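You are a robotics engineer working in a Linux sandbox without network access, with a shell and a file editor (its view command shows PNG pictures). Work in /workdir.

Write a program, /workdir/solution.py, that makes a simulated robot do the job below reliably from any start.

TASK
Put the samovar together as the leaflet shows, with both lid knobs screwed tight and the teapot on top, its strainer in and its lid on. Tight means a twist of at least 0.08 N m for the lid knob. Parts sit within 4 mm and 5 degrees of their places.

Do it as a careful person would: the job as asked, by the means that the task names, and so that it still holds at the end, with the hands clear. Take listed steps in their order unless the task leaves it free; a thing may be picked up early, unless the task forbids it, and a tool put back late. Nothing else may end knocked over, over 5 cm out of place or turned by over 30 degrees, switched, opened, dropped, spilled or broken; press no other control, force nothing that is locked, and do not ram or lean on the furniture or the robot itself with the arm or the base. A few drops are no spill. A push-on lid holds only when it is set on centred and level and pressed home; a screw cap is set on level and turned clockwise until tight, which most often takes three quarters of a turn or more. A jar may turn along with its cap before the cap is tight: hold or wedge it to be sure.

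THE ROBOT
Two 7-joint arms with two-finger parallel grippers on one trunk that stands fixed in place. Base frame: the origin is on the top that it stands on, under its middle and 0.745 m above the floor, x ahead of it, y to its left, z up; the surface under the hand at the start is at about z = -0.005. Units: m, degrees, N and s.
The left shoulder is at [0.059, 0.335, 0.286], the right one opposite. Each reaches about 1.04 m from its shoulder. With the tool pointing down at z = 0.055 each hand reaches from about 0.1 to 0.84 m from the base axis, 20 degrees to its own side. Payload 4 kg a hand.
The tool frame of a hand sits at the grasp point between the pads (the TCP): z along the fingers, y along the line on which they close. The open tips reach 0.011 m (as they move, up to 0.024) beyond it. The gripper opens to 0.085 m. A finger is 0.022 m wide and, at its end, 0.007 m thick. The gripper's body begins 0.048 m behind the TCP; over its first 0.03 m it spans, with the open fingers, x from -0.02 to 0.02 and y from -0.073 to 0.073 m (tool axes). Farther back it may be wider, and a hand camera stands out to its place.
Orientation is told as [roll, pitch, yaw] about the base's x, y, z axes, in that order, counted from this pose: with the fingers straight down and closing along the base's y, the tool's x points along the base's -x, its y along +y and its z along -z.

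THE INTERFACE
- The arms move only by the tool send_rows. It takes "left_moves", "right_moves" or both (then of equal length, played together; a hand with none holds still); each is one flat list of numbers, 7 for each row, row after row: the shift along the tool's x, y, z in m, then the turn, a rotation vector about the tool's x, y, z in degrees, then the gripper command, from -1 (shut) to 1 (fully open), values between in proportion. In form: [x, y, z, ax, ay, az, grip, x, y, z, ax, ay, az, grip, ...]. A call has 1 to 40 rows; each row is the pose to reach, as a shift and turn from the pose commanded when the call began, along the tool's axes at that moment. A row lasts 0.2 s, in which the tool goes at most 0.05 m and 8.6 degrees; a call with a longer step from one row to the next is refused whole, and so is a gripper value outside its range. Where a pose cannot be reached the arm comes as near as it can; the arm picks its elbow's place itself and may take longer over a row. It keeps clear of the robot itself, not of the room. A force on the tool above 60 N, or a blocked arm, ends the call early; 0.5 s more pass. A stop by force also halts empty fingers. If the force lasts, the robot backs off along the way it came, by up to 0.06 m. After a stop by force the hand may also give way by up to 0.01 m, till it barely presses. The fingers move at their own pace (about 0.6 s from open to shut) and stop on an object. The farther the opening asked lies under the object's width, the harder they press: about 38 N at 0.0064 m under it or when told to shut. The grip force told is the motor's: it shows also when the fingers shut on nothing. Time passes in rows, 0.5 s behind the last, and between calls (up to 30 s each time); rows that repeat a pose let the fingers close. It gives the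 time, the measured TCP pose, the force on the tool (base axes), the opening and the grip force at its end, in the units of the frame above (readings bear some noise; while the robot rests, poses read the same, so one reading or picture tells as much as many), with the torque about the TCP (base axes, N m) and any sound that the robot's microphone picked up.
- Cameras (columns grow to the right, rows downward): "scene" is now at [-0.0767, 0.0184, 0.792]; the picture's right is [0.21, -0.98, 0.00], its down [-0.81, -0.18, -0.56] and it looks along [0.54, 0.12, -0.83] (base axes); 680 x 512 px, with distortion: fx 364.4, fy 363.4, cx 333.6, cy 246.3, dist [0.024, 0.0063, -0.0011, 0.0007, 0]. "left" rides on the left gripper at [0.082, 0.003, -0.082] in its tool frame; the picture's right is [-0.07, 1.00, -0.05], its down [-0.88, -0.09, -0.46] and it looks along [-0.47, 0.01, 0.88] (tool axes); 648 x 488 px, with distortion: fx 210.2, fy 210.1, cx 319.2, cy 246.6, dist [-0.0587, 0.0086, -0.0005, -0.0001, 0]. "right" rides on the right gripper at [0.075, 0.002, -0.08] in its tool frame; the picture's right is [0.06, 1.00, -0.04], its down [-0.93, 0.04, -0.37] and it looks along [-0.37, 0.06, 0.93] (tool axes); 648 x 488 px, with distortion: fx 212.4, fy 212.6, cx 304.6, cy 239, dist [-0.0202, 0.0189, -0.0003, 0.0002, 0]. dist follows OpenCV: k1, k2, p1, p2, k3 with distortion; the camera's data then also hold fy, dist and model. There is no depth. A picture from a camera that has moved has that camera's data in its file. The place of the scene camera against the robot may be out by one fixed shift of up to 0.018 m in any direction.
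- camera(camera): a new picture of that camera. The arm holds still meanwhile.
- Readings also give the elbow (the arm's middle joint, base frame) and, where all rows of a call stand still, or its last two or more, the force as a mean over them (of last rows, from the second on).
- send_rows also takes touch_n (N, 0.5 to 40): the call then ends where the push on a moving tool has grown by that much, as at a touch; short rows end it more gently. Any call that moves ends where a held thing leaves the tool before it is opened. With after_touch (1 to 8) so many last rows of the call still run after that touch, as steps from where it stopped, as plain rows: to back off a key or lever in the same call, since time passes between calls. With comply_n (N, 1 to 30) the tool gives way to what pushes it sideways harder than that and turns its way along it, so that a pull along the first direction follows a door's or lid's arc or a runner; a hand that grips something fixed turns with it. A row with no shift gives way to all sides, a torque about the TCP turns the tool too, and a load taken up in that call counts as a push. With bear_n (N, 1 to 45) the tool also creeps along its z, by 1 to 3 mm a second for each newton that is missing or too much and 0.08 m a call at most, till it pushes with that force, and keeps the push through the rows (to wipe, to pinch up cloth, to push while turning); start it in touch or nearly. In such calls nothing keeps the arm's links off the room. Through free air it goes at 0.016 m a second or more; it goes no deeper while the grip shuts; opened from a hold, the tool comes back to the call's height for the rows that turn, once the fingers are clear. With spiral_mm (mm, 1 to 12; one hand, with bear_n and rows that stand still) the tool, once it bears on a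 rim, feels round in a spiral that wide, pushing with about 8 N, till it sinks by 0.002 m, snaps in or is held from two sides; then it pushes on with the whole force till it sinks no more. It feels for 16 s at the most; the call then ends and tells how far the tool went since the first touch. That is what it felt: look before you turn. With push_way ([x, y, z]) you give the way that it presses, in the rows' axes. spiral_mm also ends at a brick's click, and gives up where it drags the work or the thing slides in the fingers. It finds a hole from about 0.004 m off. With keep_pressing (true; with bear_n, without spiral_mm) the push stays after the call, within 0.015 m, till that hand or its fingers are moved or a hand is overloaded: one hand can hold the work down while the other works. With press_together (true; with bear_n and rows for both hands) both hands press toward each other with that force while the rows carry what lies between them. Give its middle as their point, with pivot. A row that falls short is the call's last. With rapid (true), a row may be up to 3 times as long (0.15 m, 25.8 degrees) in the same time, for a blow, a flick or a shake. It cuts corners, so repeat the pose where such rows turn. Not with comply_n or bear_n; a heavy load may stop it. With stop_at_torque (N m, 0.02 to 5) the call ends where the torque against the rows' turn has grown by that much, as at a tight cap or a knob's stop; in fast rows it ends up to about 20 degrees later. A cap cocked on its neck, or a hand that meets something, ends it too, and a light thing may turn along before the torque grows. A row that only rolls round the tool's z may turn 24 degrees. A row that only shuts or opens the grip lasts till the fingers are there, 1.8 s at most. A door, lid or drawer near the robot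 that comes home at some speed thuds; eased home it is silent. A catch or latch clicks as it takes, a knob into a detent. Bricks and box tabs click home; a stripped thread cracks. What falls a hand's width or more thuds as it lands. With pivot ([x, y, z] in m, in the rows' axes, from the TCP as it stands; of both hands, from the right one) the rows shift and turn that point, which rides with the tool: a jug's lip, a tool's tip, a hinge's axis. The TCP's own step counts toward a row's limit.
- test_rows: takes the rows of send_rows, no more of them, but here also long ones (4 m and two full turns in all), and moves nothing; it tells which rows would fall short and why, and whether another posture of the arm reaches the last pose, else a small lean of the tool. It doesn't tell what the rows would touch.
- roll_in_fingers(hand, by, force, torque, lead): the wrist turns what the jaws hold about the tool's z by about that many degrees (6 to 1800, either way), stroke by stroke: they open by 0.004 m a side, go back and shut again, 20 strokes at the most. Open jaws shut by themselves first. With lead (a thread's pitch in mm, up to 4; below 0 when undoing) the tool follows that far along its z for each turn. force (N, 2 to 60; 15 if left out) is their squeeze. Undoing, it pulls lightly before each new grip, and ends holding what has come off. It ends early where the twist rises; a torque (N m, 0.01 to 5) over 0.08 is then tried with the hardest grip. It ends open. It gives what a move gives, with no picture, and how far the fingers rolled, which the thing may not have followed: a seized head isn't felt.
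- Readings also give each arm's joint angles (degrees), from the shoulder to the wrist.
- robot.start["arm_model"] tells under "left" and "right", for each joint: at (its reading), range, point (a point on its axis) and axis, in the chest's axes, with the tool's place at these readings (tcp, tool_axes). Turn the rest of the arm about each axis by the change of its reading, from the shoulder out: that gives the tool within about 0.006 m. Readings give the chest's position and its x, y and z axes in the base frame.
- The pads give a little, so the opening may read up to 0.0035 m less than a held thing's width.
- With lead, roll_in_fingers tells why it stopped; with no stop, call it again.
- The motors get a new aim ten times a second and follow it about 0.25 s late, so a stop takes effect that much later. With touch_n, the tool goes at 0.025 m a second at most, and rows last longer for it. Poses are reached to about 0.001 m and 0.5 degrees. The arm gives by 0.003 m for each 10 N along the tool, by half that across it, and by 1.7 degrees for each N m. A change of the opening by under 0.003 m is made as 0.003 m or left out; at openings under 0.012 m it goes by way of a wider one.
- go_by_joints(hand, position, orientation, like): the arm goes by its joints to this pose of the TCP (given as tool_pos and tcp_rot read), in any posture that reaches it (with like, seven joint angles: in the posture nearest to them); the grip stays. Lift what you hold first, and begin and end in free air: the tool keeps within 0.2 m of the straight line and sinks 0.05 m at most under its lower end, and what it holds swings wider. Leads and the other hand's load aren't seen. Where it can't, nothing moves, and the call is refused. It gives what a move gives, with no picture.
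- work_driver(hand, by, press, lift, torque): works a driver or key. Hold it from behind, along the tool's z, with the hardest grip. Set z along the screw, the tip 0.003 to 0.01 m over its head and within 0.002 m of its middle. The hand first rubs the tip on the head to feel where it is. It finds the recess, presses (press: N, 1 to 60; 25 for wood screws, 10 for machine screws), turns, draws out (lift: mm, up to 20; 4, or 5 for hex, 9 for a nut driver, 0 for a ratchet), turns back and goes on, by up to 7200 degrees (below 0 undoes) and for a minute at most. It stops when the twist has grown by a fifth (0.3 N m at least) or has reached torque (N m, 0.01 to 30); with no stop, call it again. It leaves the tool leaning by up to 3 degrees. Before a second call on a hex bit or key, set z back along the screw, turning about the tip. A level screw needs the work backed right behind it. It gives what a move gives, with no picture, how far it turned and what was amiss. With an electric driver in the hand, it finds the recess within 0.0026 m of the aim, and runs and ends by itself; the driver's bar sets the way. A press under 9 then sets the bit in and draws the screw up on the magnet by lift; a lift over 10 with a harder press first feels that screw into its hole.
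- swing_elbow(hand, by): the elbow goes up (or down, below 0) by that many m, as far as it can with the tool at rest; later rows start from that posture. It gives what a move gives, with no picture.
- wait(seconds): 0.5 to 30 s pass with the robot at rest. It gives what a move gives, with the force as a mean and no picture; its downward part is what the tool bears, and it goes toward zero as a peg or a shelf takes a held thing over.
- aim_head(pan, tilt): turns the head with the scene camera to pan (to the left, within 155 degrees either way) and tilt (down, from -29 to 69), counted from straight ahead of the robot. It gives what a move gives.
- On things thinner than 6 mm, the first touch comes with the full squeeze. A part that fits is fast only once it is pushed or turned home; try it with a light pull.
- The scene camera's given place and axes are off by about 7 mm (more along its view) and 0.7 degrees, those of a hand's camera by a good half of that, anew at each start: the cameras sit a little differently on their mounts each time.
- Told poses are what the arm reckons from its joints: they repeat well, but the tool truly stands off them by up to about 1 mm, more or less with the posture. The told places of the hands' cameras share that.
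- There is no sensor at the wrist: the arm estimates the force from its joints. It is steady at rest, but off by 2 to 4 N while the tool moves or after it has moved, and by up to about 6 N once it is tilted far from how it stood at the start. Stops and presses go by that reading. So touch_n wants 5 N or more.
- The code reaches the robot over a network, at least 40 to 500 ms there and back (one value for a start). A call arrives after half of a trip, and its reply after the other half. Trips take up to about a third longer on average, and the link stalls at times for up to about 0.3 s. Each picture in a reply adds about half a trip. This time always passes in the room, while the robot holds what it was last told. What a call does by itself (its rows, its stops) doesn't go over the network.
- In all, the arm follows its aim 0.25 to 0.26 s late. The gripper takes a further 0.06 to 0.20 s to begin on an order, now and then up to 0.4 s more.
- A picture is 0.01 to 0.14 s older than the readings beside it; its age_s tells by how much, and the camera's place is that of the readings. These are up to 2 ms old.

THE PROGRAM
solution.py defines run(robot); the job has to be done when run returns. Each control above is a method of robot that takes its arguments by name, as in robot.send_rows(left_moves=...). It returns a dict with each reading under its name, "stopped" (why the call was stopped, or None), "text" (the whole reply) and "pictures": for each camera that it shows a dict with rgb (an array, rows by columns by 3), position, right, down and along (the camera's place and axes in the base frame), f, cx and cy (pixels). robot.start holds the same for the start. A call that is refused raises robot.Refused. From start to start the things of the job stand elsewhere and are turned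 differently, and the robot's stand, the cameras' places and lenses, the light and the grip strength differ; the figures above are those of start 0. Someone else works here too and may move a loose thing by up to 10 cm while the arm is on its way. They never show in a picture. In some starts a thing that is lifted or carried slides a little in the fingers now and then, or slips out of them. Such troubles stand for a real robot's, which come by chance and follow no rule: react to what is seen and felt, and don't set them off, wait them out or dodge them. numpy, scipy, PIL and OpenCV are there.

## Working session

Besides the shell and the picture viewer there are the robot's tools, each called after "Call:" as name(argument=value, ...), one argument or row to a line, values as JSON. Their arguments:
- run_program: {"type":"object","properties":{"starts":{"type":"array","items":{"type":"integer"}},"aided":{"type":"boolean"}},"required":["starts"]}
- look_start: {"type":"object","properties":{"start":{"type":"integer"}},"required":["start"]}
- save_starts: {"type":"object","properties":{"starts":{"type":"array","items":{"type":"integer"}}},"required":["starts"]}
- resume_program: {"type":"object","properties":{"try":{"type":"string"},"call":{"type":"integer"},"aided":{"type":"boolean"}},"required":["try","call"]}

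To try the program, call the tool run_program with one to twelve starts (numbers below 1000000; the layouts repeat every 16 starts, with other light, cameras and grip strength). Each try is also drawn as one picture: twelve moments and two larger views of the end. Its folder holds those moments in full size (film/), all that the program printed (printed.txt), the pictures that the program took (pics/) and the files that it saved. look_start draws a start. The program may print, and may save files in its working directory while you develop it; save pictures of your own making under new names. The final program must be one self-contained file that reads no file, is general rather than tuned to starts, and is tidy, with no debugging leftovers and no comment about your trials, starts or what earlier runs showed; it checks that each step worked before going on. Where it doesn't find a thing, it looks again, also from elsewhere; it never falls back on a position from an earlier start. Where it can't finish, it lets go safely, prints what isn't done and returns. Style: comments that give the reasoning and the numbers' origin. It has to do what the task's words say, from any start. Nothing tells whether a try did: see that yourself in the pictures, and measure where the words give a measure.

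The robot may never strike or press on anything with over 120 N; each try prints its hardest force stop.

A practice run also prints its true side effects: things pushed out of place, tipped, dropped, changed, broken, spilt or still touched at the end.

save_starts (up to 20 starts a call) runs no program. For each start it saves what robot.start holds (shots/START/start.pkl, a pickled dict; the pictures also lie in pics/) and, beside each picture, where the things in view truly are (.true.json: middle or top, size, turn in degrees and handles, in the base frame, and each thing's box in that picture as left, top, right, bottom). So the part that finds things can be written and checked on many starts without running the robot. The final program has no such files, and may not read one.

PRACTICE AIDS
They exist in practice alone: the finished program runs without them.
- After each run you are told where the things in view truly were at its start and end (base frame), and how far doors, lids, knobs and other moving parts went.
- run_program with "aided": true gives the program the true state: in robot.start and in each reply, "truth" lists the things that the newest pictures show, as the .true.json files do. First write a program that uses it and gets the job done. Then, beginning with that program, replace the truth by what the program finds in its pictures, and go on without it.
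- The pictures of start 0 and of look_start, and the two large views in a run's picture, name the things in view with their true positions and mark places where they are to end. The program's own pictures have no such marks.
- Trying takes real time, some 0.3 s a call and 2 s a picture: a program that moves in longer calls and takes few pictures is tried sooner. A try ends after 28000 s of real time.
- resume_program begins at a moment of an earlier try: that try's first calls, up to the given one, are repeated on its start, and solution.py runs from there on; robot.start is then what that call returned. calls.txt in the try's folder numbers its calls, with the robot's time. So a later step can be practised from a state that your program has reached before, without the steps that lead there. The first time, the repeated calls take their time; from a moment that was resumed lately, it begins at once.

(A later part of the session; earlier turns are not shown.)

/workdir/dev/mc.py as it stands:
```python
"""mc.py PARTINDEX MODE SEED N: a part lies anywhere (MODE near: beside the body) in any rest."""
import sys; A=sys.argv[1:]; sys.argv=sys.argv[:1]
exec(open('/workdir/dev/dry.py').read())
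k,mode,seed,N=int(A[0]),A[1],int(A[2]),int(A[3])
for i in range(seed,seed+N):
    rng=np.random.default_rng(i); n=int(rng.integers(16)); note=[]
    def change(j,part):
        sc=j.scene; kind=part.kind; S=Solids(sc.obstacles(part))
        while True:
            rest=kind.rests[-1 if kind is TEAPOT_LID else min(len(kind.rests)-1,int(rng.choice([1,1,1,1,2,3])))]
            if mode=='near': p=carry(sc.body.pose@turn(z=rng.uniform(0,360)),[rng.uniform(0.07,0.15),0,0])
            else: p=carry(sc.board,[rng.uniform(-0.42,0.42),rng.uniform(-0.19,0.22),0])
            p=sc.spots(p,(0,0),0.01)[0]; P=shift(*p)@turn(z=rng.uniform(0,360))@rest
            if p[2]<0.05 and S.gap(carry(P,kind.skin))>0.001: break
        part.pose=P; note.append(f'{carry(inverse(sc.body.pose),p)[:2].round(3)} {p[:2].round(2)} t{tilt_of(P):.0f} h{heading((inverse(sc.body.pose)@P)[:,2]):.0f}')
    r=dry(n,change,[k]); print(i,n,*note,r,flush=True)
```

```bash
cd /workdir && pkill -f dev/mc.py; wc -l src/*.py dev/*.py && cat src/10_geometry.py src/15_arm.py
```

```text
   164 src/10_geometry.py
   232 src/15_arm.py
    87 src/20_shapes.py
   143 src/25_parts.py
   239 src/40_views.py
   123 src/50_finding.py
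   145 src/60_scene.py
   132 src/70_planning.py
   546 src/80_job.py
    81 dev/base.py
     7 dev/build.py
    36 dev/dry.py
    19 dev/e1.py
    39 dev/e2.py
    47 dev/e3.py
    65 dev/e4.py
    77 dev/e5.py
    30 dev/e6.py
    32 dev/e7.py
     8 dev/e8.py
     6 dev/ed.py
    25 dev/fake.py
   101 dev/harness.py
    17 dev/kin_test.py
    53 dev/lab.py
    16 dev/mc.py
    59 dev/mfit.py
    20 dev/models.py
    24 dev/slides.py
    29 dev/tmp_parts.py
    42 dev/tools.py
    17 dev/track.py
  2661 total
import collections
import copy
import functools
import itertools
import math

import cv2
import numpy as np
from scipy import ndimage
from scipy.optimize import least_squares
from scipy.spatial.transform import Rotation


class Trouble(Exception):
    """A step did not go as planned; the text says what was seen or felt."""


# --------------------------------------------------------------------------------------
# Geometry. Lengths are in m, angles in degrees, and a pose is a 4 x 4 matrix.
# --------------------------------------------------------------------------------------

UP = np.array([0.0, 0.0, 1.0])
FINGERS_DOWN = np.diag([-1.0, 1.0, -1.0, 1.0])  # the tool at roll, pitch and yaw 0


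def unit(v):
    return np.asarray(v, float) / (np.linalg.norm(v, axis=-1, keepdims=True) + 1e-12)


def wrap(angle, period=360.0):
    return (angle + period / 2) % period - period / 2


def heading(v):
    return math.degrees(math.atan2(v[1], v[0]))


def angle_between(a, b):
    return math.degrees(math.acos(np.clip(unit(a) @ unit(b), -1, 1)))


def shift(x=0.0, y=0.0, z=0.0):
    pose = np.eye(4)
    pose[:3, 3] = x, y, z
    return pose


def turn(x=0.0, y=0.0, z=0.0):
    """The turn by a rotation vector."""
    pose = np.eye(4)
    pose[:3, :3] = cv2.Rodrigues(np.radians([x, y, z]))[0]
    return pose


def turn_of(pose):
    return Rotation.from_matrix(pose[:3, :3]).as_rotvec(degrees=True)


def inverse(pose):
    out = np.eye(4)
    out[:3, :3] = pose[:3, :3].T
    out[:3, 3] = -pose[:3, :3].T @ pose[:3, 3]
    return out


def carry(pose, points):
    return np.asarray(points, float) @ pose[:3, :3].T + pose[:3, 3]


def moved_to(pose, place):
    out = pose.copy()
    out[:3, 3] = place
    return out


def swing(a, b):
    """The shortest turn that takes direction a to direction b."""
    axis = np.cross(a, b)
    if np.linalg.norm(axis) < 1e-9:
        axis = np.cross(a, np.eye(3)[np.argmin(np.abs(a))])
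    return turn(*unit(axis) * angle_between(a, b))


def distance(a, b):
    return float(np.linalg.norm(a[:3, 3] - b[:3, 3]))


def angle_apart(a, b):
    return math.degrees(math.acos(np.clip((np.sum(a[:3, :3] * b[:3, :3]) - 1) / 2, -1, 1)))


def tilt_of(pose):
    return angle_between(pose[:3, 2], UP)


def levelled(pose):
    return shift(*pose[:3, 3]) @ turn(z=heading(pose[:, 0]))


def circle(radius, z=0.0, count=24):
    a = np.arange(count) * 2 * np.pi / count
    return np.stack([radius * np.cos(a), radius * np.sin(a), np.full(count, z)], 1)


def between(a, b, step, step_turn=7.5):
    """Poses from a (left out) to b, in steps no longer than those given."""
    rotation = turn_of(inverse(a) @ b)
    count = max(1, math.ceil(max(distance(a, b) / step, np.linalg.norm(rotation) / step_turn)))
    return [moved_to(a @ turn(*rotation * s), a[:3, 3] * (1 - s) + b[:3, 3] * s)
            for s in np.arange(1, count + 1) / count]


class Solids:
    """Boxes and cylinders that the hands and their loads keep away from."""

    def __init__(self, solids):
        self.into = np.array([inverse(pose) for pose, _, _ in solids], np.float32)
        self.half = np.array([half for _, half, _ in solids], np.float32)
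        self.round = np.array([is_round for _, _, is_round in solids])

    def gaps(self, points, which=slice(None)):
        """The distance of each point from each solid (below 0: inside)."""
        into, half, is_round = self.into[which], self.half[which], self.round[which, None]
        x, y, z = np.abs(into[:, :3, :3] @ points.T.astype(np.float32) + into[:, :3, 3:]).swapaxes(0, 1)
        out = np.array([np.where(is_round, np.sqrt(x * x + y * y), x), np.where(is_round, -1, y), z])
        out -= half.T[:, :, None]
        return np.sqrt((np.maximum(out, 0) ** 2).sum(0)) + np.minimum(out.max(0), 0)

    def gap(self, points):
        """The least of these distances; exact up to 6 cm."""
        middle = points.mean(0, keepdims=True)
        near = self.gaps(middle)[:, 0] < np.linalg.norm(points - middle, axis=1).max() + 0.06
        return min(0.06, float(self.gaps(points, near).min())) if near.any() else 0.06


def box(x, y, z):
    """A box, given by its two bounds along each axis."""
    bounds = np.array([x, y, z], float)
    return shift(*bounds.mean(1)), np.abs(bounds[:, 1] - bounds[:, 0]) / 2, False


def cylinder(radius, z0, z1, x=0.0, y=0.0):
    return shift(x, y, (z0 + z1) / 2), np.array([radius, radius, abs(z1 - z0) / 2]), True


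def placed(pose, solids):
    return [(pose @ own, half, is_round) for own, half, is_round in solids]


def skin(solids, spacing):
    """Points on the surfaces of solids."""
    points = []
    for pose, half, is_round in solids:
        ticks = [np.linspace(-h, h, math.ceil(2 * h / spacing) + 1) for h in half]
        if is_round:
            count = max(8, math.ceil(2 * np.pi * half[0] / spacing))
            local = np.vstack([circle(half[0], z, count) for z in ticks[2]])
        else:
            local = np.stack(np.meshgrid(*ticks), -1).reshape(-1, 3)
            local = local[(np.abs(local) >= half - 1e-9).any(1)]
        points.append(carry(pose, local))
    return np.vstack(points)


# --------------------------------------------------------------------------------------
# The arms
# --------------------------------------------------------------------------------------

OPEN = 0.085
LINK = 0.055  # the radius of the arm's long links
EYE = np.array([0.08, 0, -0.08])  # about where a hand's camera sits, in the tool frame
# The joints' working ranges: short of their stops, of a stretched elbow and of a straight wrist.
JOINTS_LOW = np.array([-125, -60, -90, 16, -125, 12, -165])
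JOINTS_HIGH = np.array([125, 120, 90, 143, 125, 114, 165])


def tip_reach(opening):
    """How far the finger tips stand beyond the TCP: 11 mm open, 24 mm shut, on a 57 mm link's arc."""
    return 0.024 - 0.0572 + math.sqrt(0.0572 ** 2 - (min(opening, OPEN) / 2 - 0.006) ** 2)


def finger_solids(opening):
    """Pads, finger backs and links, in the tool frame, as one hand's camera shows the other hand."""
    tip, y = tip_reach(opening), opening / 2
    solids = []
    for side in (-1, 1):
        solids += [box((-0.011, 0.011), (side * y, side * (y + 0.0075)), (tip - 0.038, tip)),
                   box((-0.009, 0.009), (side * (y + 0.007), side * (y + 0.014)), (tip - 0.038, tip - 0.007)),
                   box((-0.015, 0.015), (side * y, side * (y + 0.019)), (tip - 0.045, tip - 0.038)),
                   box((-0.02, 0.02), (side * y, side * (y + 0.032)), (tip - 0.058, tip - 0.046)),
                   box((-0.02, 0.02), (side * y / 2, side * min(y + 0.048, 0.073)), (tip - 0.075, tip - 0.058))]
    return solids + [box((-0.02, 0.02), (-0.07, 0.07), (-0.093, tip - 0.075))]


# The palm, the plug box behind it, the hand camera, the wrist's housing and the wrist.
HAND_SOLIDS = [box((-0.032, 0.032), (-0.04, 0.04), (-0.09, -0.058)),
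               cylinder(0.04, -0.15, -0.09),
               box((-0.054, -0.03), (-0.02, 0.02), (-0.122, -0.082)),
               box((0.064, 0.108), (-0.02, 0.02), (-0.12, -0.077)),
               box((0.04, 0.088), (-0.047, 0.047), (-0.175, -0.135)),
               cylinder(0.042, -0.35, -0.15)]


@functools.lru_cache(maxsize=None)
def hand_points(opening):
    return np.vstack([skin(finger_solids(opening), 0.011), skin(HAND_SOLIDS, 0.025)])


class Arm:
    """One arm: its reach, its readings and its moves."""

    def __init__(self, robot, name):
        self.robot, self.name = robot, name
        model = robot.start["arm_model"][name]
        points = np.array(model["point"])
        self.shoulder = np.array([*points[0, :2], points[1, 2]]) + robot.start["chest position"]
        self.upper = np.linalg.norm(points[3] - points[1])
        self.fore = np.linalg.norm(points[5] - points[3])
        self.hand = np.linalg.norm(points[5] - model["tcp"])
        # The two arms are mirror images: their rolling joints count the other way round.
        self.signs = np.array([-1, 1, 1, 1, 1, 1, 1] if name == "left" else [1, 1, -1, 1, -1, 1, -1])
        self.neighbour = []  # the room that the other arm takes while it waits
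        self.asked = OPEN  # the opening last commanded
        self.held = None  # the thing in the fingers,
        self.hold = None  # its pose in the tool frame,
        self.source = None  # the tool's way back to where they took it,
        self.width = None  # and its width, for as long as the fingers are round it
        self.read(robot.start)
        self.aim = self.pose  # the pose last commanded, from which rows are counted

    def read(self, reply):
        self.reply = reply
        self.pose = shift(*reply[self.name + "_tool_pos"])
        self.pose[:3, :3] = Rotation.from_euler("xyz", reply[self.name + "_tcp_rot"], degrees=True).as_matrix()
        self.pose = self.pose @ FINGERS_DOWN
        self.elbow = np.array(reply[self.name + "_elbow"])
        self.opening = reply[self.name + "_gripper_width"]
        self.joints = np.array(reply[self.name + "_joint angles"])
        return reply

    def posture(self, tool):
        """The joint angles for one pose or many, with the elbow straight up. A wrist out of reach is drawn in."""
        x, y, z = (tool[..., :3, 3] - self.hand * tool[..., :3, 2] - self.shoulder).T
        a, b = self.upper, self.fore
        least, most = (math.cos(math.radians(limit)) for limit in (JOINTS_HIGH[3] + 1, JOINTS_LOW[3] - 1))
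        bend = np.arccos(np.clip((x * x + y * y + z * z - a * a - b * b) / (2 * a * b), least, most))
        ahead, aside = a + b * np.cos(bend), b * np.sin(bend)
        pan = np.arctan2(y, x)
        lean = np.arccos(np.minimum(z / np.hypot(ahead, aside), 1)) - np.arctan2(aside, ahead)
        u, v, w = tool[..., :3, :3].T.swapaxes(0, 1)  # the tool's axes, turned back into the forearm's frame
        u, v = np.cos(pan) * u + np.sin(pan) * v, np.cos(pan) * v - np.sin(pan) * u
        u, w = np.cos(lean + bend) * u - np.sin(lean + bend) * w, np.cos(lean + bend) * w + np.sin(lean + bend) * u
        return np.degrees([pan, lean, 0 * pan, bend, np.arctan2(v[2], u[2]), np.arctan2(np.hypot(u[2], v[2]), w[2]),
                           np.arctan2(-w[1], w[0])]).T

    def pose_at(self, q):
        return (shift(*self.shoulder) @ turn(z=q[0]) @ turn(y=q[1]) @ shift(z=self.upper) @ turn(y=q[3])
                @ shift(z=self.fore) @ turn(z=q[4]) @ turn(y=q[5]) @ shift(z=self.hand) @ turn(z=q[6] + 180))

    def ease(self, tool):
        """Degrees left before the first joint leaves its working range (below 0: out of reach)."""
        q = self.posture(tool)
        return np.minimum(q - JOINTS_LOW, JOINTS_HIGH - q).min(-1)

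    def points(self, opening=None):
        """Points on the hand and on what it holds, in the tool frame."""
        points = hand_points(round(self.opening if opening is None else opening, 3))
        return points if self.held is None else np.vstack([points, carry(self.hold, self.held.kind.skin)])

    def links(self, tool):
        """The shoulder, the elbow and the wrist for a pose, with the elbow straight up."""
        pan, lean = self.posture(tool)[:2]
        elbow = self.shoulder + self.upper * (turn(z=pan) @ turn(y=lean))[:3, 2]
        return np.array([self.shoulder, elbow, carry(tool, -self.hand * UP)])

    def solids(self):
        """The room that the arm takes now. The robot refuses to bring the axes of two links within 0.13 m."""
        solids = placed(self.pose, HAND_SOLIDS + finger_solids(self.opening))
        for end in self.links(self.pose)[::2]:
            solids += placed(shift(*end) @ swing(UP, self.elbow - end),
                             [cylinder(0.14 - LINK, 0, math.dist(end, self.elbow) + 0.09)])
        return solids

    def gap(self, tool, points, solids):
        """How near the solids come to points on the hand, or to the arm from half way up its first link."""
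        shoulder, elbow, wrist = self.links(tool)
        axes = np.vstack([np.linspace((shoulder + elbow) / 2, elbow, 7), np.linspace(elbow, wrist, 9)])
        return min(solids.gap(carry(tool, points)), solids.gaps(axes).min() - LINK)

    def command(self, control, **arguments):
        """Calls a control that moves the arm by itself; later rows count from where it ended."""
        try:
            self.read(getattr(self.robot, control)(hand=self.name, **arguments))
        except self.robot.Refused as refusal:
            raise Trouble(f"{control} was refused: {refusal}") from refusal
        self.aim = self.pose
        return self.reply

    def play(self, poses, opening=None, **options):
        """Sends poses as rows. Returns why the arm was stopped, or None."""
        if opening is not None:
            self.asked = float(np.clip(opening, 0, OPEN))
        poses = list(poses)
        while poses:
            # A call takes 40 rows, and a rotation vector only names turns under half a circle.
            back, rows = inverse(self.aim), []
            while poses and len(rows) < 40 and (not rows or np.linalg.norm(rows[-1][3:6]) < 150):
                self.aim = poses.pop(0)
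                step = back @ self.aim
                rows.append([*step[:3, 3], *turn_of(step), 2 * self.asked / OPEN - 1])
            try:
                self.read(self.robot.send_rows(**{self.name + "_moves": np.ravel(rows).tolist()}, **options))
            except self.robot.Refused as refusal:
                self.aim = inverse(back)
                raise Trouble(f"a move was refused: {refusal}") from refusal
            if self.reply["stopped"] or distance(self.pose, self.aim) > 0.012:
                self.aim = self.pose
                return self.reply["stopped"] or "it fell short"
        return None

    def go(self, tool, step=0.03, opening=None, **options):
        """A straight move through free air."""
        stopped = self.play(between(self.aim, tool, step), opening, **options)
        if stopped:
            raise Trouble(f"the {self.name} arm stopped: {stopped}")

    def grip(self, opening):
        self.play([self.aim] * 2, opening)

    def route(self, goal, solids, points):
        """The lowest way up and across, and then down, that keeps clear of everything: by 25 mm if there is one.

        Across, the joints move evenly, so none meets its stop and an upright load stays upright.
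        Next to its ends the way may be as near to things as the ends are themselves.
        """
        def column(end, last_joint):
            postures = [self.posture(shift(z=z) @ end) for z in np.arange(0, max(0.5 - end[2, 3], 0.01), 0.03)]
            for q in postures:
                q[6] = last_joint + wrap(q[6] - last_joint)
            low, high = np.minimum(JOINTS_LOW, postures[0]), np.maximum(JOINTS_HIGH, postures[0])
            postures = np.clip(postures, low, high)
            return postures, [end] + [self.pose_at(q) for q in postures[1:]]

        def clear(poses, margin):
            return all(self.gap(tool, points, solids)
                       > min(margin, *(gap - 0.003 + 0.1 * distance(tool, end) for end, gap in ends))
                       for tool in poses)

        ends = [(end, self.gap(end, points, solids)) for end in (self.aim, goal)]
        over_start, rise = column(self.aim, self.joints[6] * self.signs[6])
        over_goal, fall = column(goal, self.posture(goal)[6])
        # A longer way passes above the tallest loose part, in case one has been moved unseen. It also keeps the
        # wrist above the shoulder: the elbow swivels down as the hand turns, and has to stay above the leaflet.
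        long = distance(self.aim, goal) > 0.1 or angle_apart(self.aim, goal) > 30
        price = [[k + 20 * (long and (carry(tool, points)[:, 2].min() < 0.09 or self.links(tool)[2, 2] < 0.35))
                  for k, tool in enumerate(poses)] for poses in (rise, fall)]
        # A detour pans the arm toward its own side while the hand turns, away from the other arm.
        for detour, margin in itertools.product((0, 25 * np.sign(self.shoulder[1])), (0.025, 0.012, 0.005)):
            heights = [range(len(list(itertools.takewhile(lambda tool: clear([tool], margin), poses))))
                       for poses in (rise, fall)]
            for i, j in sorted(itertools.product(*heights), key=lambda ij: price[0][ij[0]] + price[1][ij[1]]):
                change = np.abs(over_goal[j] - over_start[i])
                count = math.ceil(max(change[:4].max() / 1.2, change.max() / 2.5, 2 * abs(detour), 1))
                postures = np.linspace(over_start[i], over_goal[j], count + 1)
                postures[:, 0] += detour * np.sin(np.linspace(0, np.pi, count + 1))
                if all(clear(map(self.pose_at, postures[1:-1:stride]), margin) for stride in (7, 1)):  # coarsely first
                    return [*rise[1:i + 1], *map(self.pose_at, postures[1:-1]), fall[j]], fall[j::-1]
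        raise Trouble(f"the {self.name} arm has no free way to {np.round(goal[:3, 3], 2)}")

    def follow(self, way, opening):
        """Goes through poses in as few rows as their limits allow."""
        fine, rows = [self.aim], [self.aim]
        for tool in way:
            fine += between(fine[-1], tool, 0.006, 1.2)
        for tool, following in zip(fine[1:], fine[2:]):
            if distance(rows[-1], following) > 0.04 or angle_apart(rows[-1], following) > 8.4:
                rows.append(tool)
        stopped = self.play(rows[1:] + way[-1:], opening)
        if stopped:
            raise Trouble(f"the {self.name} arm stopped: {stopped}")
        # On long ways the robot's own aim strays by a few mm; its reading is off by up to 1 mm for friction.
        gap = inverse(self.aim) @ self.pose
        self.aim = self.aim @ nudge(0.6 * np.array([*gap[:3, 3], *turn_of(gap)]))

    def travel(self, goal, solids, opening=None):
        """Goes to a pose round whatever stands in the way."""
        if distance(self.pose_at(self.posture(goal)), goal) > 0.005:
            raise Trouble(f"the {self.name} arm does not reach {np.round(goal[:3, 3], 2)}")
        points = self.points() if opening is None else np.vstack([self.points(), self.points(opening)])
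        way, down = self.route(goal, solids, points)
        if self.links(goal)[1, 2] < 0.58:  # far out the elbow comes low, so it is first put up, as it was planned
            self.follow(way, opening)
            way = []
            if self.elbow[2] < self.links(self.aim)[1, 2] - 0.01:
                self.command("swing_elbow", by=0.2)
        self.follow(way + down, opening)
```

```bash
cd /workdir && cat src/20_shapes.py src/25_parts.py
```

```text
# --------------------------------------------------------------------------------------
# The parts. Their measures are read from close pictures, with the board's grid as the rule.
# --------------------------------------------------------------------------------------

def lathe(*profile, pose=shift()):
    """A turned shape: (radius, height) in mm, from the underside outward, up and in again."""
    return pose, np.array(profile) / 1000


def rod(*stops):
    """Round bars that join stops, each given as x, y, z and radius in mm."""
    lathes = []
    for (*a, radius_a), (*b, radius_b) in zip(stops, stops[1:]):
        length = math.dist(a, b)
        lathes.append(lathe((0, 0), (radius_a, 0), (radius_b, length), (0, length),
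                            pose=shift(*np.divide(a, 1000)) @ swing(UP, np.subtract(b, a))))
    return lathes


class Shape:
    """What a thing looks like: the edges that its turned shapes show from a given place.

    A small thing's inner edges blur. It is known by its silhouette alone, and by its `tone`:
    a mix of red, green and blue that is higher inside the silhouette than outside.
    """

    def __init__(self, lathes, tone=None):
        self.tone = tone
        cones, corners, walls = [], [], []
        for pose, profile in lathes:
            axes = pose[:3, :3]
            spacing = 0.012 * math.sqrt((np.ptp(profile, axis=0) * [2, 1]).max())  # 1 mm on a stud, 5 on the body
            normals = unit(np.diff(profile, axis=0)[:, ::-1] * [1, -1])
            for a, b, normal in zip(profile, profile[1:], normals):
                height = b[1] - a[1] or 1e-5
                cones.append([*carry(pose, a[1] * UP), *axes[:, 2] * np.sign(height), abs(height), a[0], b[0]])
                count = round(math.dist(a, b) / spacing)
                for s in (np.arange(count) + 0.5) / max(count, 1):
                    radius, z = a + (b - a) * s
                    if abs(normal[0]) > 0.05:
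                        walls.append([*carry(pose, z * UP), *axes[:, 2], radius, *normal])
            for (radius, z), before, after in zip(profile[1:], normals, normals[1:]):
                out = circle(1, 0, math.ceil(2 * np.pi * radius / spacing)) @ axes.T
                corners.append(np.hstack([carry(pose, z * UP) + radius * out, np.cross(axes[:, 2], out)]
                                         + [n[0] * out + n[1] * axes[:, 2] for n in (before, after)]))
        self.cones, self.corners, self.walls = np.array(cones), np.vstack(corners), np.array(walls)

    def hides(self, points, eye):
        """Which points lie behind the shape; all in its own frame."""
        foot, axis, (height, r0, r1) = self.cones[:, :3], self.cones[:, 3:6], self.cones[:, 6:].T
        slope, ways, start = (r1 - r0) / height, points - eye, eye - foot
        level, climb = (start * axis).sum(1), ways @ axis.T
        radius = r0 + slope * level
        # A ray meets a cone where a t^2 + 2 b t + c = 0; t is 1 at the point.
        a = (ways ** 2).sum(1, keepdims=True) - climb ** 2 * (1 + slope ** 2)
        b = ways @ start.T - climb * (level + slope * radius)
        c = (start ** 2).sum(1) - level ** 2 - radius ** 2
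        hidden = np.zeros(len(points), bool)
        with np.errstate(invalid="ignore", divide="ignore"):
            root = np.sqrt(b * b - a * c)
            for t in ((-b - root) / a, (-b + root) / a):
                hidden |= ((t > 0) & (t < 1) & (np.abs(level + t * climb - height / 2) <= height / 2)).any(1)
        return hidden

    def edges(self, eye):
        """Points on the outlines and sharp corners seen from `eye`, and the edges' directions there."""
        place, tangent, before, after = np.split(self.corners, 4, axis=1)
        faces = [((eye - place) * normal).sum(1) > 0 for normal in (before, after)]
        sharp = (before * after).sum(1) < 0.7
        kept = (faces[0] != faces[1]) | (faces[0] & sharp)
        found = [(place[kept], tangent[kept], unit(before + after)[kept])]
        middle, axis, radius, outward, upward = np.split(self.walls, [3, 6, 7, 8], axis=1)
        above = ((eye - middle) * axis).sum(1, keepdims=True)
        aside = eye - middle - above * axis
        grazing = (radius - upward * above / outward) / (np.linalg.norm(aside, axis=1, keepdims=True) + 1e-9)
        kept = np.abs(grazing[:, 0]) < 1
        for side in (-1, 1):
            out = grazing * unit(aside) + side * np.sqrt(np.abs(1 - grazing ** 2)) * np.cross(axis, unit(aside))
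            found.append(((middle + radius * out)[kept], (outward * axis - upward * out)[kept],
                          (outward * out + upward * axis)[kept]))
        points, tangents, normals = map(np.vstack, zip(*found))
        beside = points + 0.0003 * normals
        seen = ~self.hides(2 * beside - eye if self.tone else beside, eye)
        tangents *= np.sign((np.cross(tangents, points - eye) * normals).sum(1, keepdims=True))  # clockwise
        return points[seen], tangents[seen]
class Kind:
    """A kind of thing. Its frame lies in the middle of its foot, with z along its axis.

    core, marks: its turned shapes. The marks are those that show how a round core is turned.
    solids: the room that it takes. period: the turn after which it looks the same (0: any).
    colour: bounds on lightness, red over green and green over blue, as logarithms against the board's.
    tilts: the turns about its x at which it can lie still. grips: see `grip`.
    """

    def __init__(self, name, core, solids, colour, marks=(), period=0, tilts=(0,), grips=(), tone=None):
        self.name, self.solids, self.period, self.grips = name, solids, period, grips
        self.colour = colour
        self.shape, self.core = Shape([*core, *marks], tone), Shape(core, tone)
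        self.marks = marks and Shape(marks)
        self.skin = self.shape.corners[::3, :3]
        self.middle = UP * self.shape.corners[:, 2].max() / 2
        self.radius = np.linalg.norm(self.skin - self.middle, axis=1).max()
        self.rests = []  # with the middle over the origin
        for tilt in tilts:
            rest = turn(x=tilt) @ shift(*-self.middle)
            self.rests.append(shift(z=-carry(rest, self.shape.corners[:, :3])[:, 2].min()) @ rest if tilt else shift())

    def stances(self, rest):
        """The turns about the vertical in which a search has to try one of the rests."""
        if 5 < tilt_of(rest) < 175:
            return [turn(z=yaw) @ rest for yaw in range(0, 360, 24)]
        return [turn(z=yaw) @ rest for yaw in range(0, self.period if self.period and not self.marks else 1, 30)]


class Thing:
    """A thing of some kind, and where it is believed to be."""

    def __init__(self, kind, pose=None):
        self.kind, self.pose = kind, pose
        self.views = []  # the close views taken since it was last moved
        self.misses = []  # the places where it was expected, and was not
        self.tries = []  # the arms and tool poses that have gone for it; if it is still there, they did not do

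    @property
    def middle(self):
        return carry(self.pose, self.kind.middle)

    def hides(self, points, eye):
        return self.kind.shape.hides(carry(inverse(self.pose), points), carry(inverse(self.pose), eye))

    def lost(self):
        """Forgets where the thing is, and gives the trouble to raise."""
        self.misses.append(self.middle)
        self.pose, self.views = None, []
        return Trouble(f"the {self.kind.name} is not where it was")


Grasp = collections.namedtuple("Grasp", "pose width cost")


def grip(z, width, yaws=range(0, 360, 15), tilts=range(-165, 181, 15), aside=0.0, depth=0.005, cost=0.0):
    """Ways to pinch a thing across its axis at height z, with the finger tips `depth` beyond that place.

    Slanted pads may also take it off their middle, which keeps their lower corners off the table.
    """
    return [Grasp(turn(z=yaw) @ shift(0, aside, z) @ turn(y=tilt) @ FINGERS_DOWN
                  @ shift(off, 0, depth - tip_reach(width)), width, cost + 500 * abs(off))
            for yaw in yaws for tilt in tilts for off in ((0, -0.004, 0.004) if 30 <= tilt % 90 <= 60 else (0,))]


def ring(x, z):
    """One of the four rings of the tap handle's bow."""
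    return lathe((4, -3), (8.2, -3), (8.2, 3), (4, 3), (4, -3), (8.2, -3), pose=shift(x, 0, z) @ turn(x=90))


PALE = (-0.9, 2.0), (0.07, 0.4), (0.06, 0.55)
BLACK = (-2.0, -0.2), (0.05, 0.33), (0.03, 0.35)
GOLDEN = (-1.0, 0.6), (0.2, 0.6), (0.3, 1.5)
RED = (-1.5, 0.6), (0.42, 2.0), (-0.5, 1.5)

COCK = lathe((0, 65), (11.1, 65), (11.1, 92.3), (8.3, 92.3), (6.2, 89.3), (6.2, 67), (0, 67), pose=shift(y=-0.1213))
PINS = [lathe((0, 9), (2.3, 9), (2.3, 21.7), (0, 21.7), pose=shift(x)) for x in (0.062, -0.062)]
SOCKET, STUDS = Shape([COCK]), [(pin[0][0, 3], Shape([pin])) for pin in PINS]

BODY = Kind("body",
            [lathe((35, 15), (35, 45), (70, 60), (77, 80), (81, 110), (84.5, 154), (86.4, 154), (86.4, 159.3),
                   (82.7, 159.3), (74.2, 67), (0, 67))],
            [cylinder(0.087, 0.08, 0.16), cylinder(0.077, 0.052, 0.08), cylinder(0.048, 0, 0.052),
             box((-0.061, 0.061), (-0.061, 0.061), (0, 0.021)),
             box((-0.12, 0.12), (-0.032, 0.032), (0.115, 0.147)), box((-0.006, 0.006), (-0.157, 0), (0.055, 0.087)),
             cylinder(0.0115, 0.065, 0.0925, y=-0.1213)], PALE, period=360,
            marks=[*rod((112, -29, 139, 7.5), (112, 29, 139, 7.5)), *rod((-112, -29, 139, 7.5), (-112, 29, 139, 7.5)),
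                   *rod((0, -78, 80, 6), (0, -112, 80, 6)),
                   *rod((0, -130, 80, 4.5), (0, -147.5, 78, 4.5), (0, -152.5, 56, 4.5)),
                   COCK])
LID = Kind("lid", [lathe((0, 0), (80, 0), (80, 7), (87.7, 7), (87.7, 10.5), (23.8, 11), (23.8, 35), (0, 35))],
           [cylinder(0.088, 0, 0.011), cylinder(0.024, 0, 0.036), *(cylinder(0.0025, 0, 0.022, x) for x, _ in STUDS)],
           PALE, period=180, marks=PINS,
           grips=grip(0.026, 0.048, tilts=range(-30, 31, 10), depth=0.007))
CROWN = Kind("crown",
             [lathe((25, 20), (25, 0), (28, 0), (28, 17.6), (46, 30.6), (46, 49.5), (43.6, 49.5), (42.6, 35),
                    (20, 33.5), (20, 20))],
             [cylinder(0.028, 0, 0.02), cylinder(0.04, 0.02, 0.034), cylinder(0.046, 0.026, 0.034)]
             + [wall for yaw in range(0, 360, 30)
                for wall in placed(turn(z=yaw), [box((0.043, 0.046), (-0.012, 0.012), (0.034, 0.05))])],
             PALE, tilts=(0, 60, 90, 180),
             grips=grip(0.044, 0.0045, tilts=range(-30, 31, 10), aside=0.0445, depth=0.0065)
             + grip(0.009, 0.056, yaws=range(0, 360, 30), cost=20))
TEAPOT = Kind("teapot",
              [lathe((0, 0), (28.6, 0), (35.5, 10), (41.9, 20), (45.7, 31), (44.6, 42), (39.3, 52), (27.4, 62),
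                     (27.4, 71.6), (24.9, 71.6), (24.9, 60), (40, 30), (0, 4))],
              [cylinder(0.046, 0, 0.05), cylinder(0.038, 0, 0.057), cylinder(0.028, 0, 0.072),
               box((-0.078, 0.078), (-0.007, 0.007), (0.022, 0.068))], RED, period=360,
              marks=[*rod((40, 0, 27.6, 7), (58.5, 0, 39.2, 7), (74.4, 0, 66.3, 3.6)),
                     *rod((-36, 0, 53.5, 4), (-63, 0, 60, 4), (-73.6, 0, 45.7, 4), (-61, 0, 29, 4), (-42, 0, 26, 4))],
              grips=grip(0.068, 0.0555, tilts=(-15, -8, 0, 8, 15), depth=0.0055))
STRAINER = Kind("strainer",
                [lathe((0, 0), (18.8, 0), (22.6, 30), (27, 30), (27, 38.5), (21.5, 38.5), (16.7, 2), (0, 2))],
                [cylinder(0.022, 0, 0.03), cylinder(0.027, 0.03, 0.039)], PALE, tilts=(0, 75, 180),
                grips=grip(0.036, 0.0535, depth=0.004))
TEAPOT_LID = Kind("teapot lid",
                  [lathe((0, 0), (19, 0), (19, 7), (28, 8.7), (19, 12.3), (6.1, 15.4), (7.3, 27), (6.1, 28.5),
                         (0, 28.5))],
                  [cylinder(0.028, 0, 0.013), cylinder(0.0075, 0, 0.029)], RED, tilts=(0, 35, 138),
                  grips=grip(0.024, 0.0145, tilts=range(-60, 61, 15))
                  + grip(0.0087, 0.056, yaws=range(0, 360, 30), cost=20))
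TAP = Kind("tap handle",
           [lathe((0, 0), (5.6, 0), (6, 19), (10.4, 19), (10.4, 22.5), (3, 22.5), (3, 27)),
            ring(0, 0.035), ring(0, 0.055), ring(0.011, 0.045), ring(-0.011, 0.045)],
           [cylinder(0.006, 0, 0.027), cylinder(0.0105, 0.019, 0.023),
            box((-0.0195, 0.0195), (-0.003, 0.003), (0.027, 0.063))], GOLDEN, period=180, tilts=(0, 100),
           grips=grip(0.048, 0.006, yaws=(0, 180), tilts=range(-40, 41, 10))
           + grip(0.045, 0.0385, yaws=(90, 270), cost=15) + grip(0.021, 0.021, yaws=(90, 270), cost=25),
           tone=(0, 1, -1))
KNOB = Kind("lid knob",
            [lathe((0, 8), (3.1, 8), (3.1, 0), (9.3, 0), (9.3, 2), (7.6, 8.5), (12.4, 15.2), (12.4, 25), (9.7, 28.7),
                   (0, 29.5))],
            [cylinder(0.0125, 0, 0.03)], BLACK, tilts=(0, 90, 180), tone=(0, -0.3, -0.3),
            grips=grip(0.02, 0.025) + grip(0.0165, 0.025, tilts=(-150, -135, -120, 120, 135, 150)))
BLOCK = Kind("wooden block", [lathe((0, 0), (25, 0), (25, 20), (6.5, 20), (6.5, 1), (0, 1))],
             [cylinder(0.025, 0, 0.02)], GOLDEN)
# The leaflet leans back by 30 degrees. It is known by its edges and by the rules between its ten panels.
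LEAFLET = Kind("leaflet",
               [bar for x in (-210, -123, -41, 41, 123, 210) for bar in rod((x, 0, 0, 0.3), (x, 153, 265, 0.3))]
               + [bar for y, z in ((0, 0), (72, 125), (140, 243), (153, 265))
                  for bar in rod((-210, y, z, 0.3), (210, y, z, 0.3))],
               placed(turn(x=-30), [box((-0.225, 0.225), (-0.008, 0.1), (0, 0.32))])
               + [box((-0.225, 0.225), (0.07, 0.2), (0, 0.13))], PALE, period=360)
```

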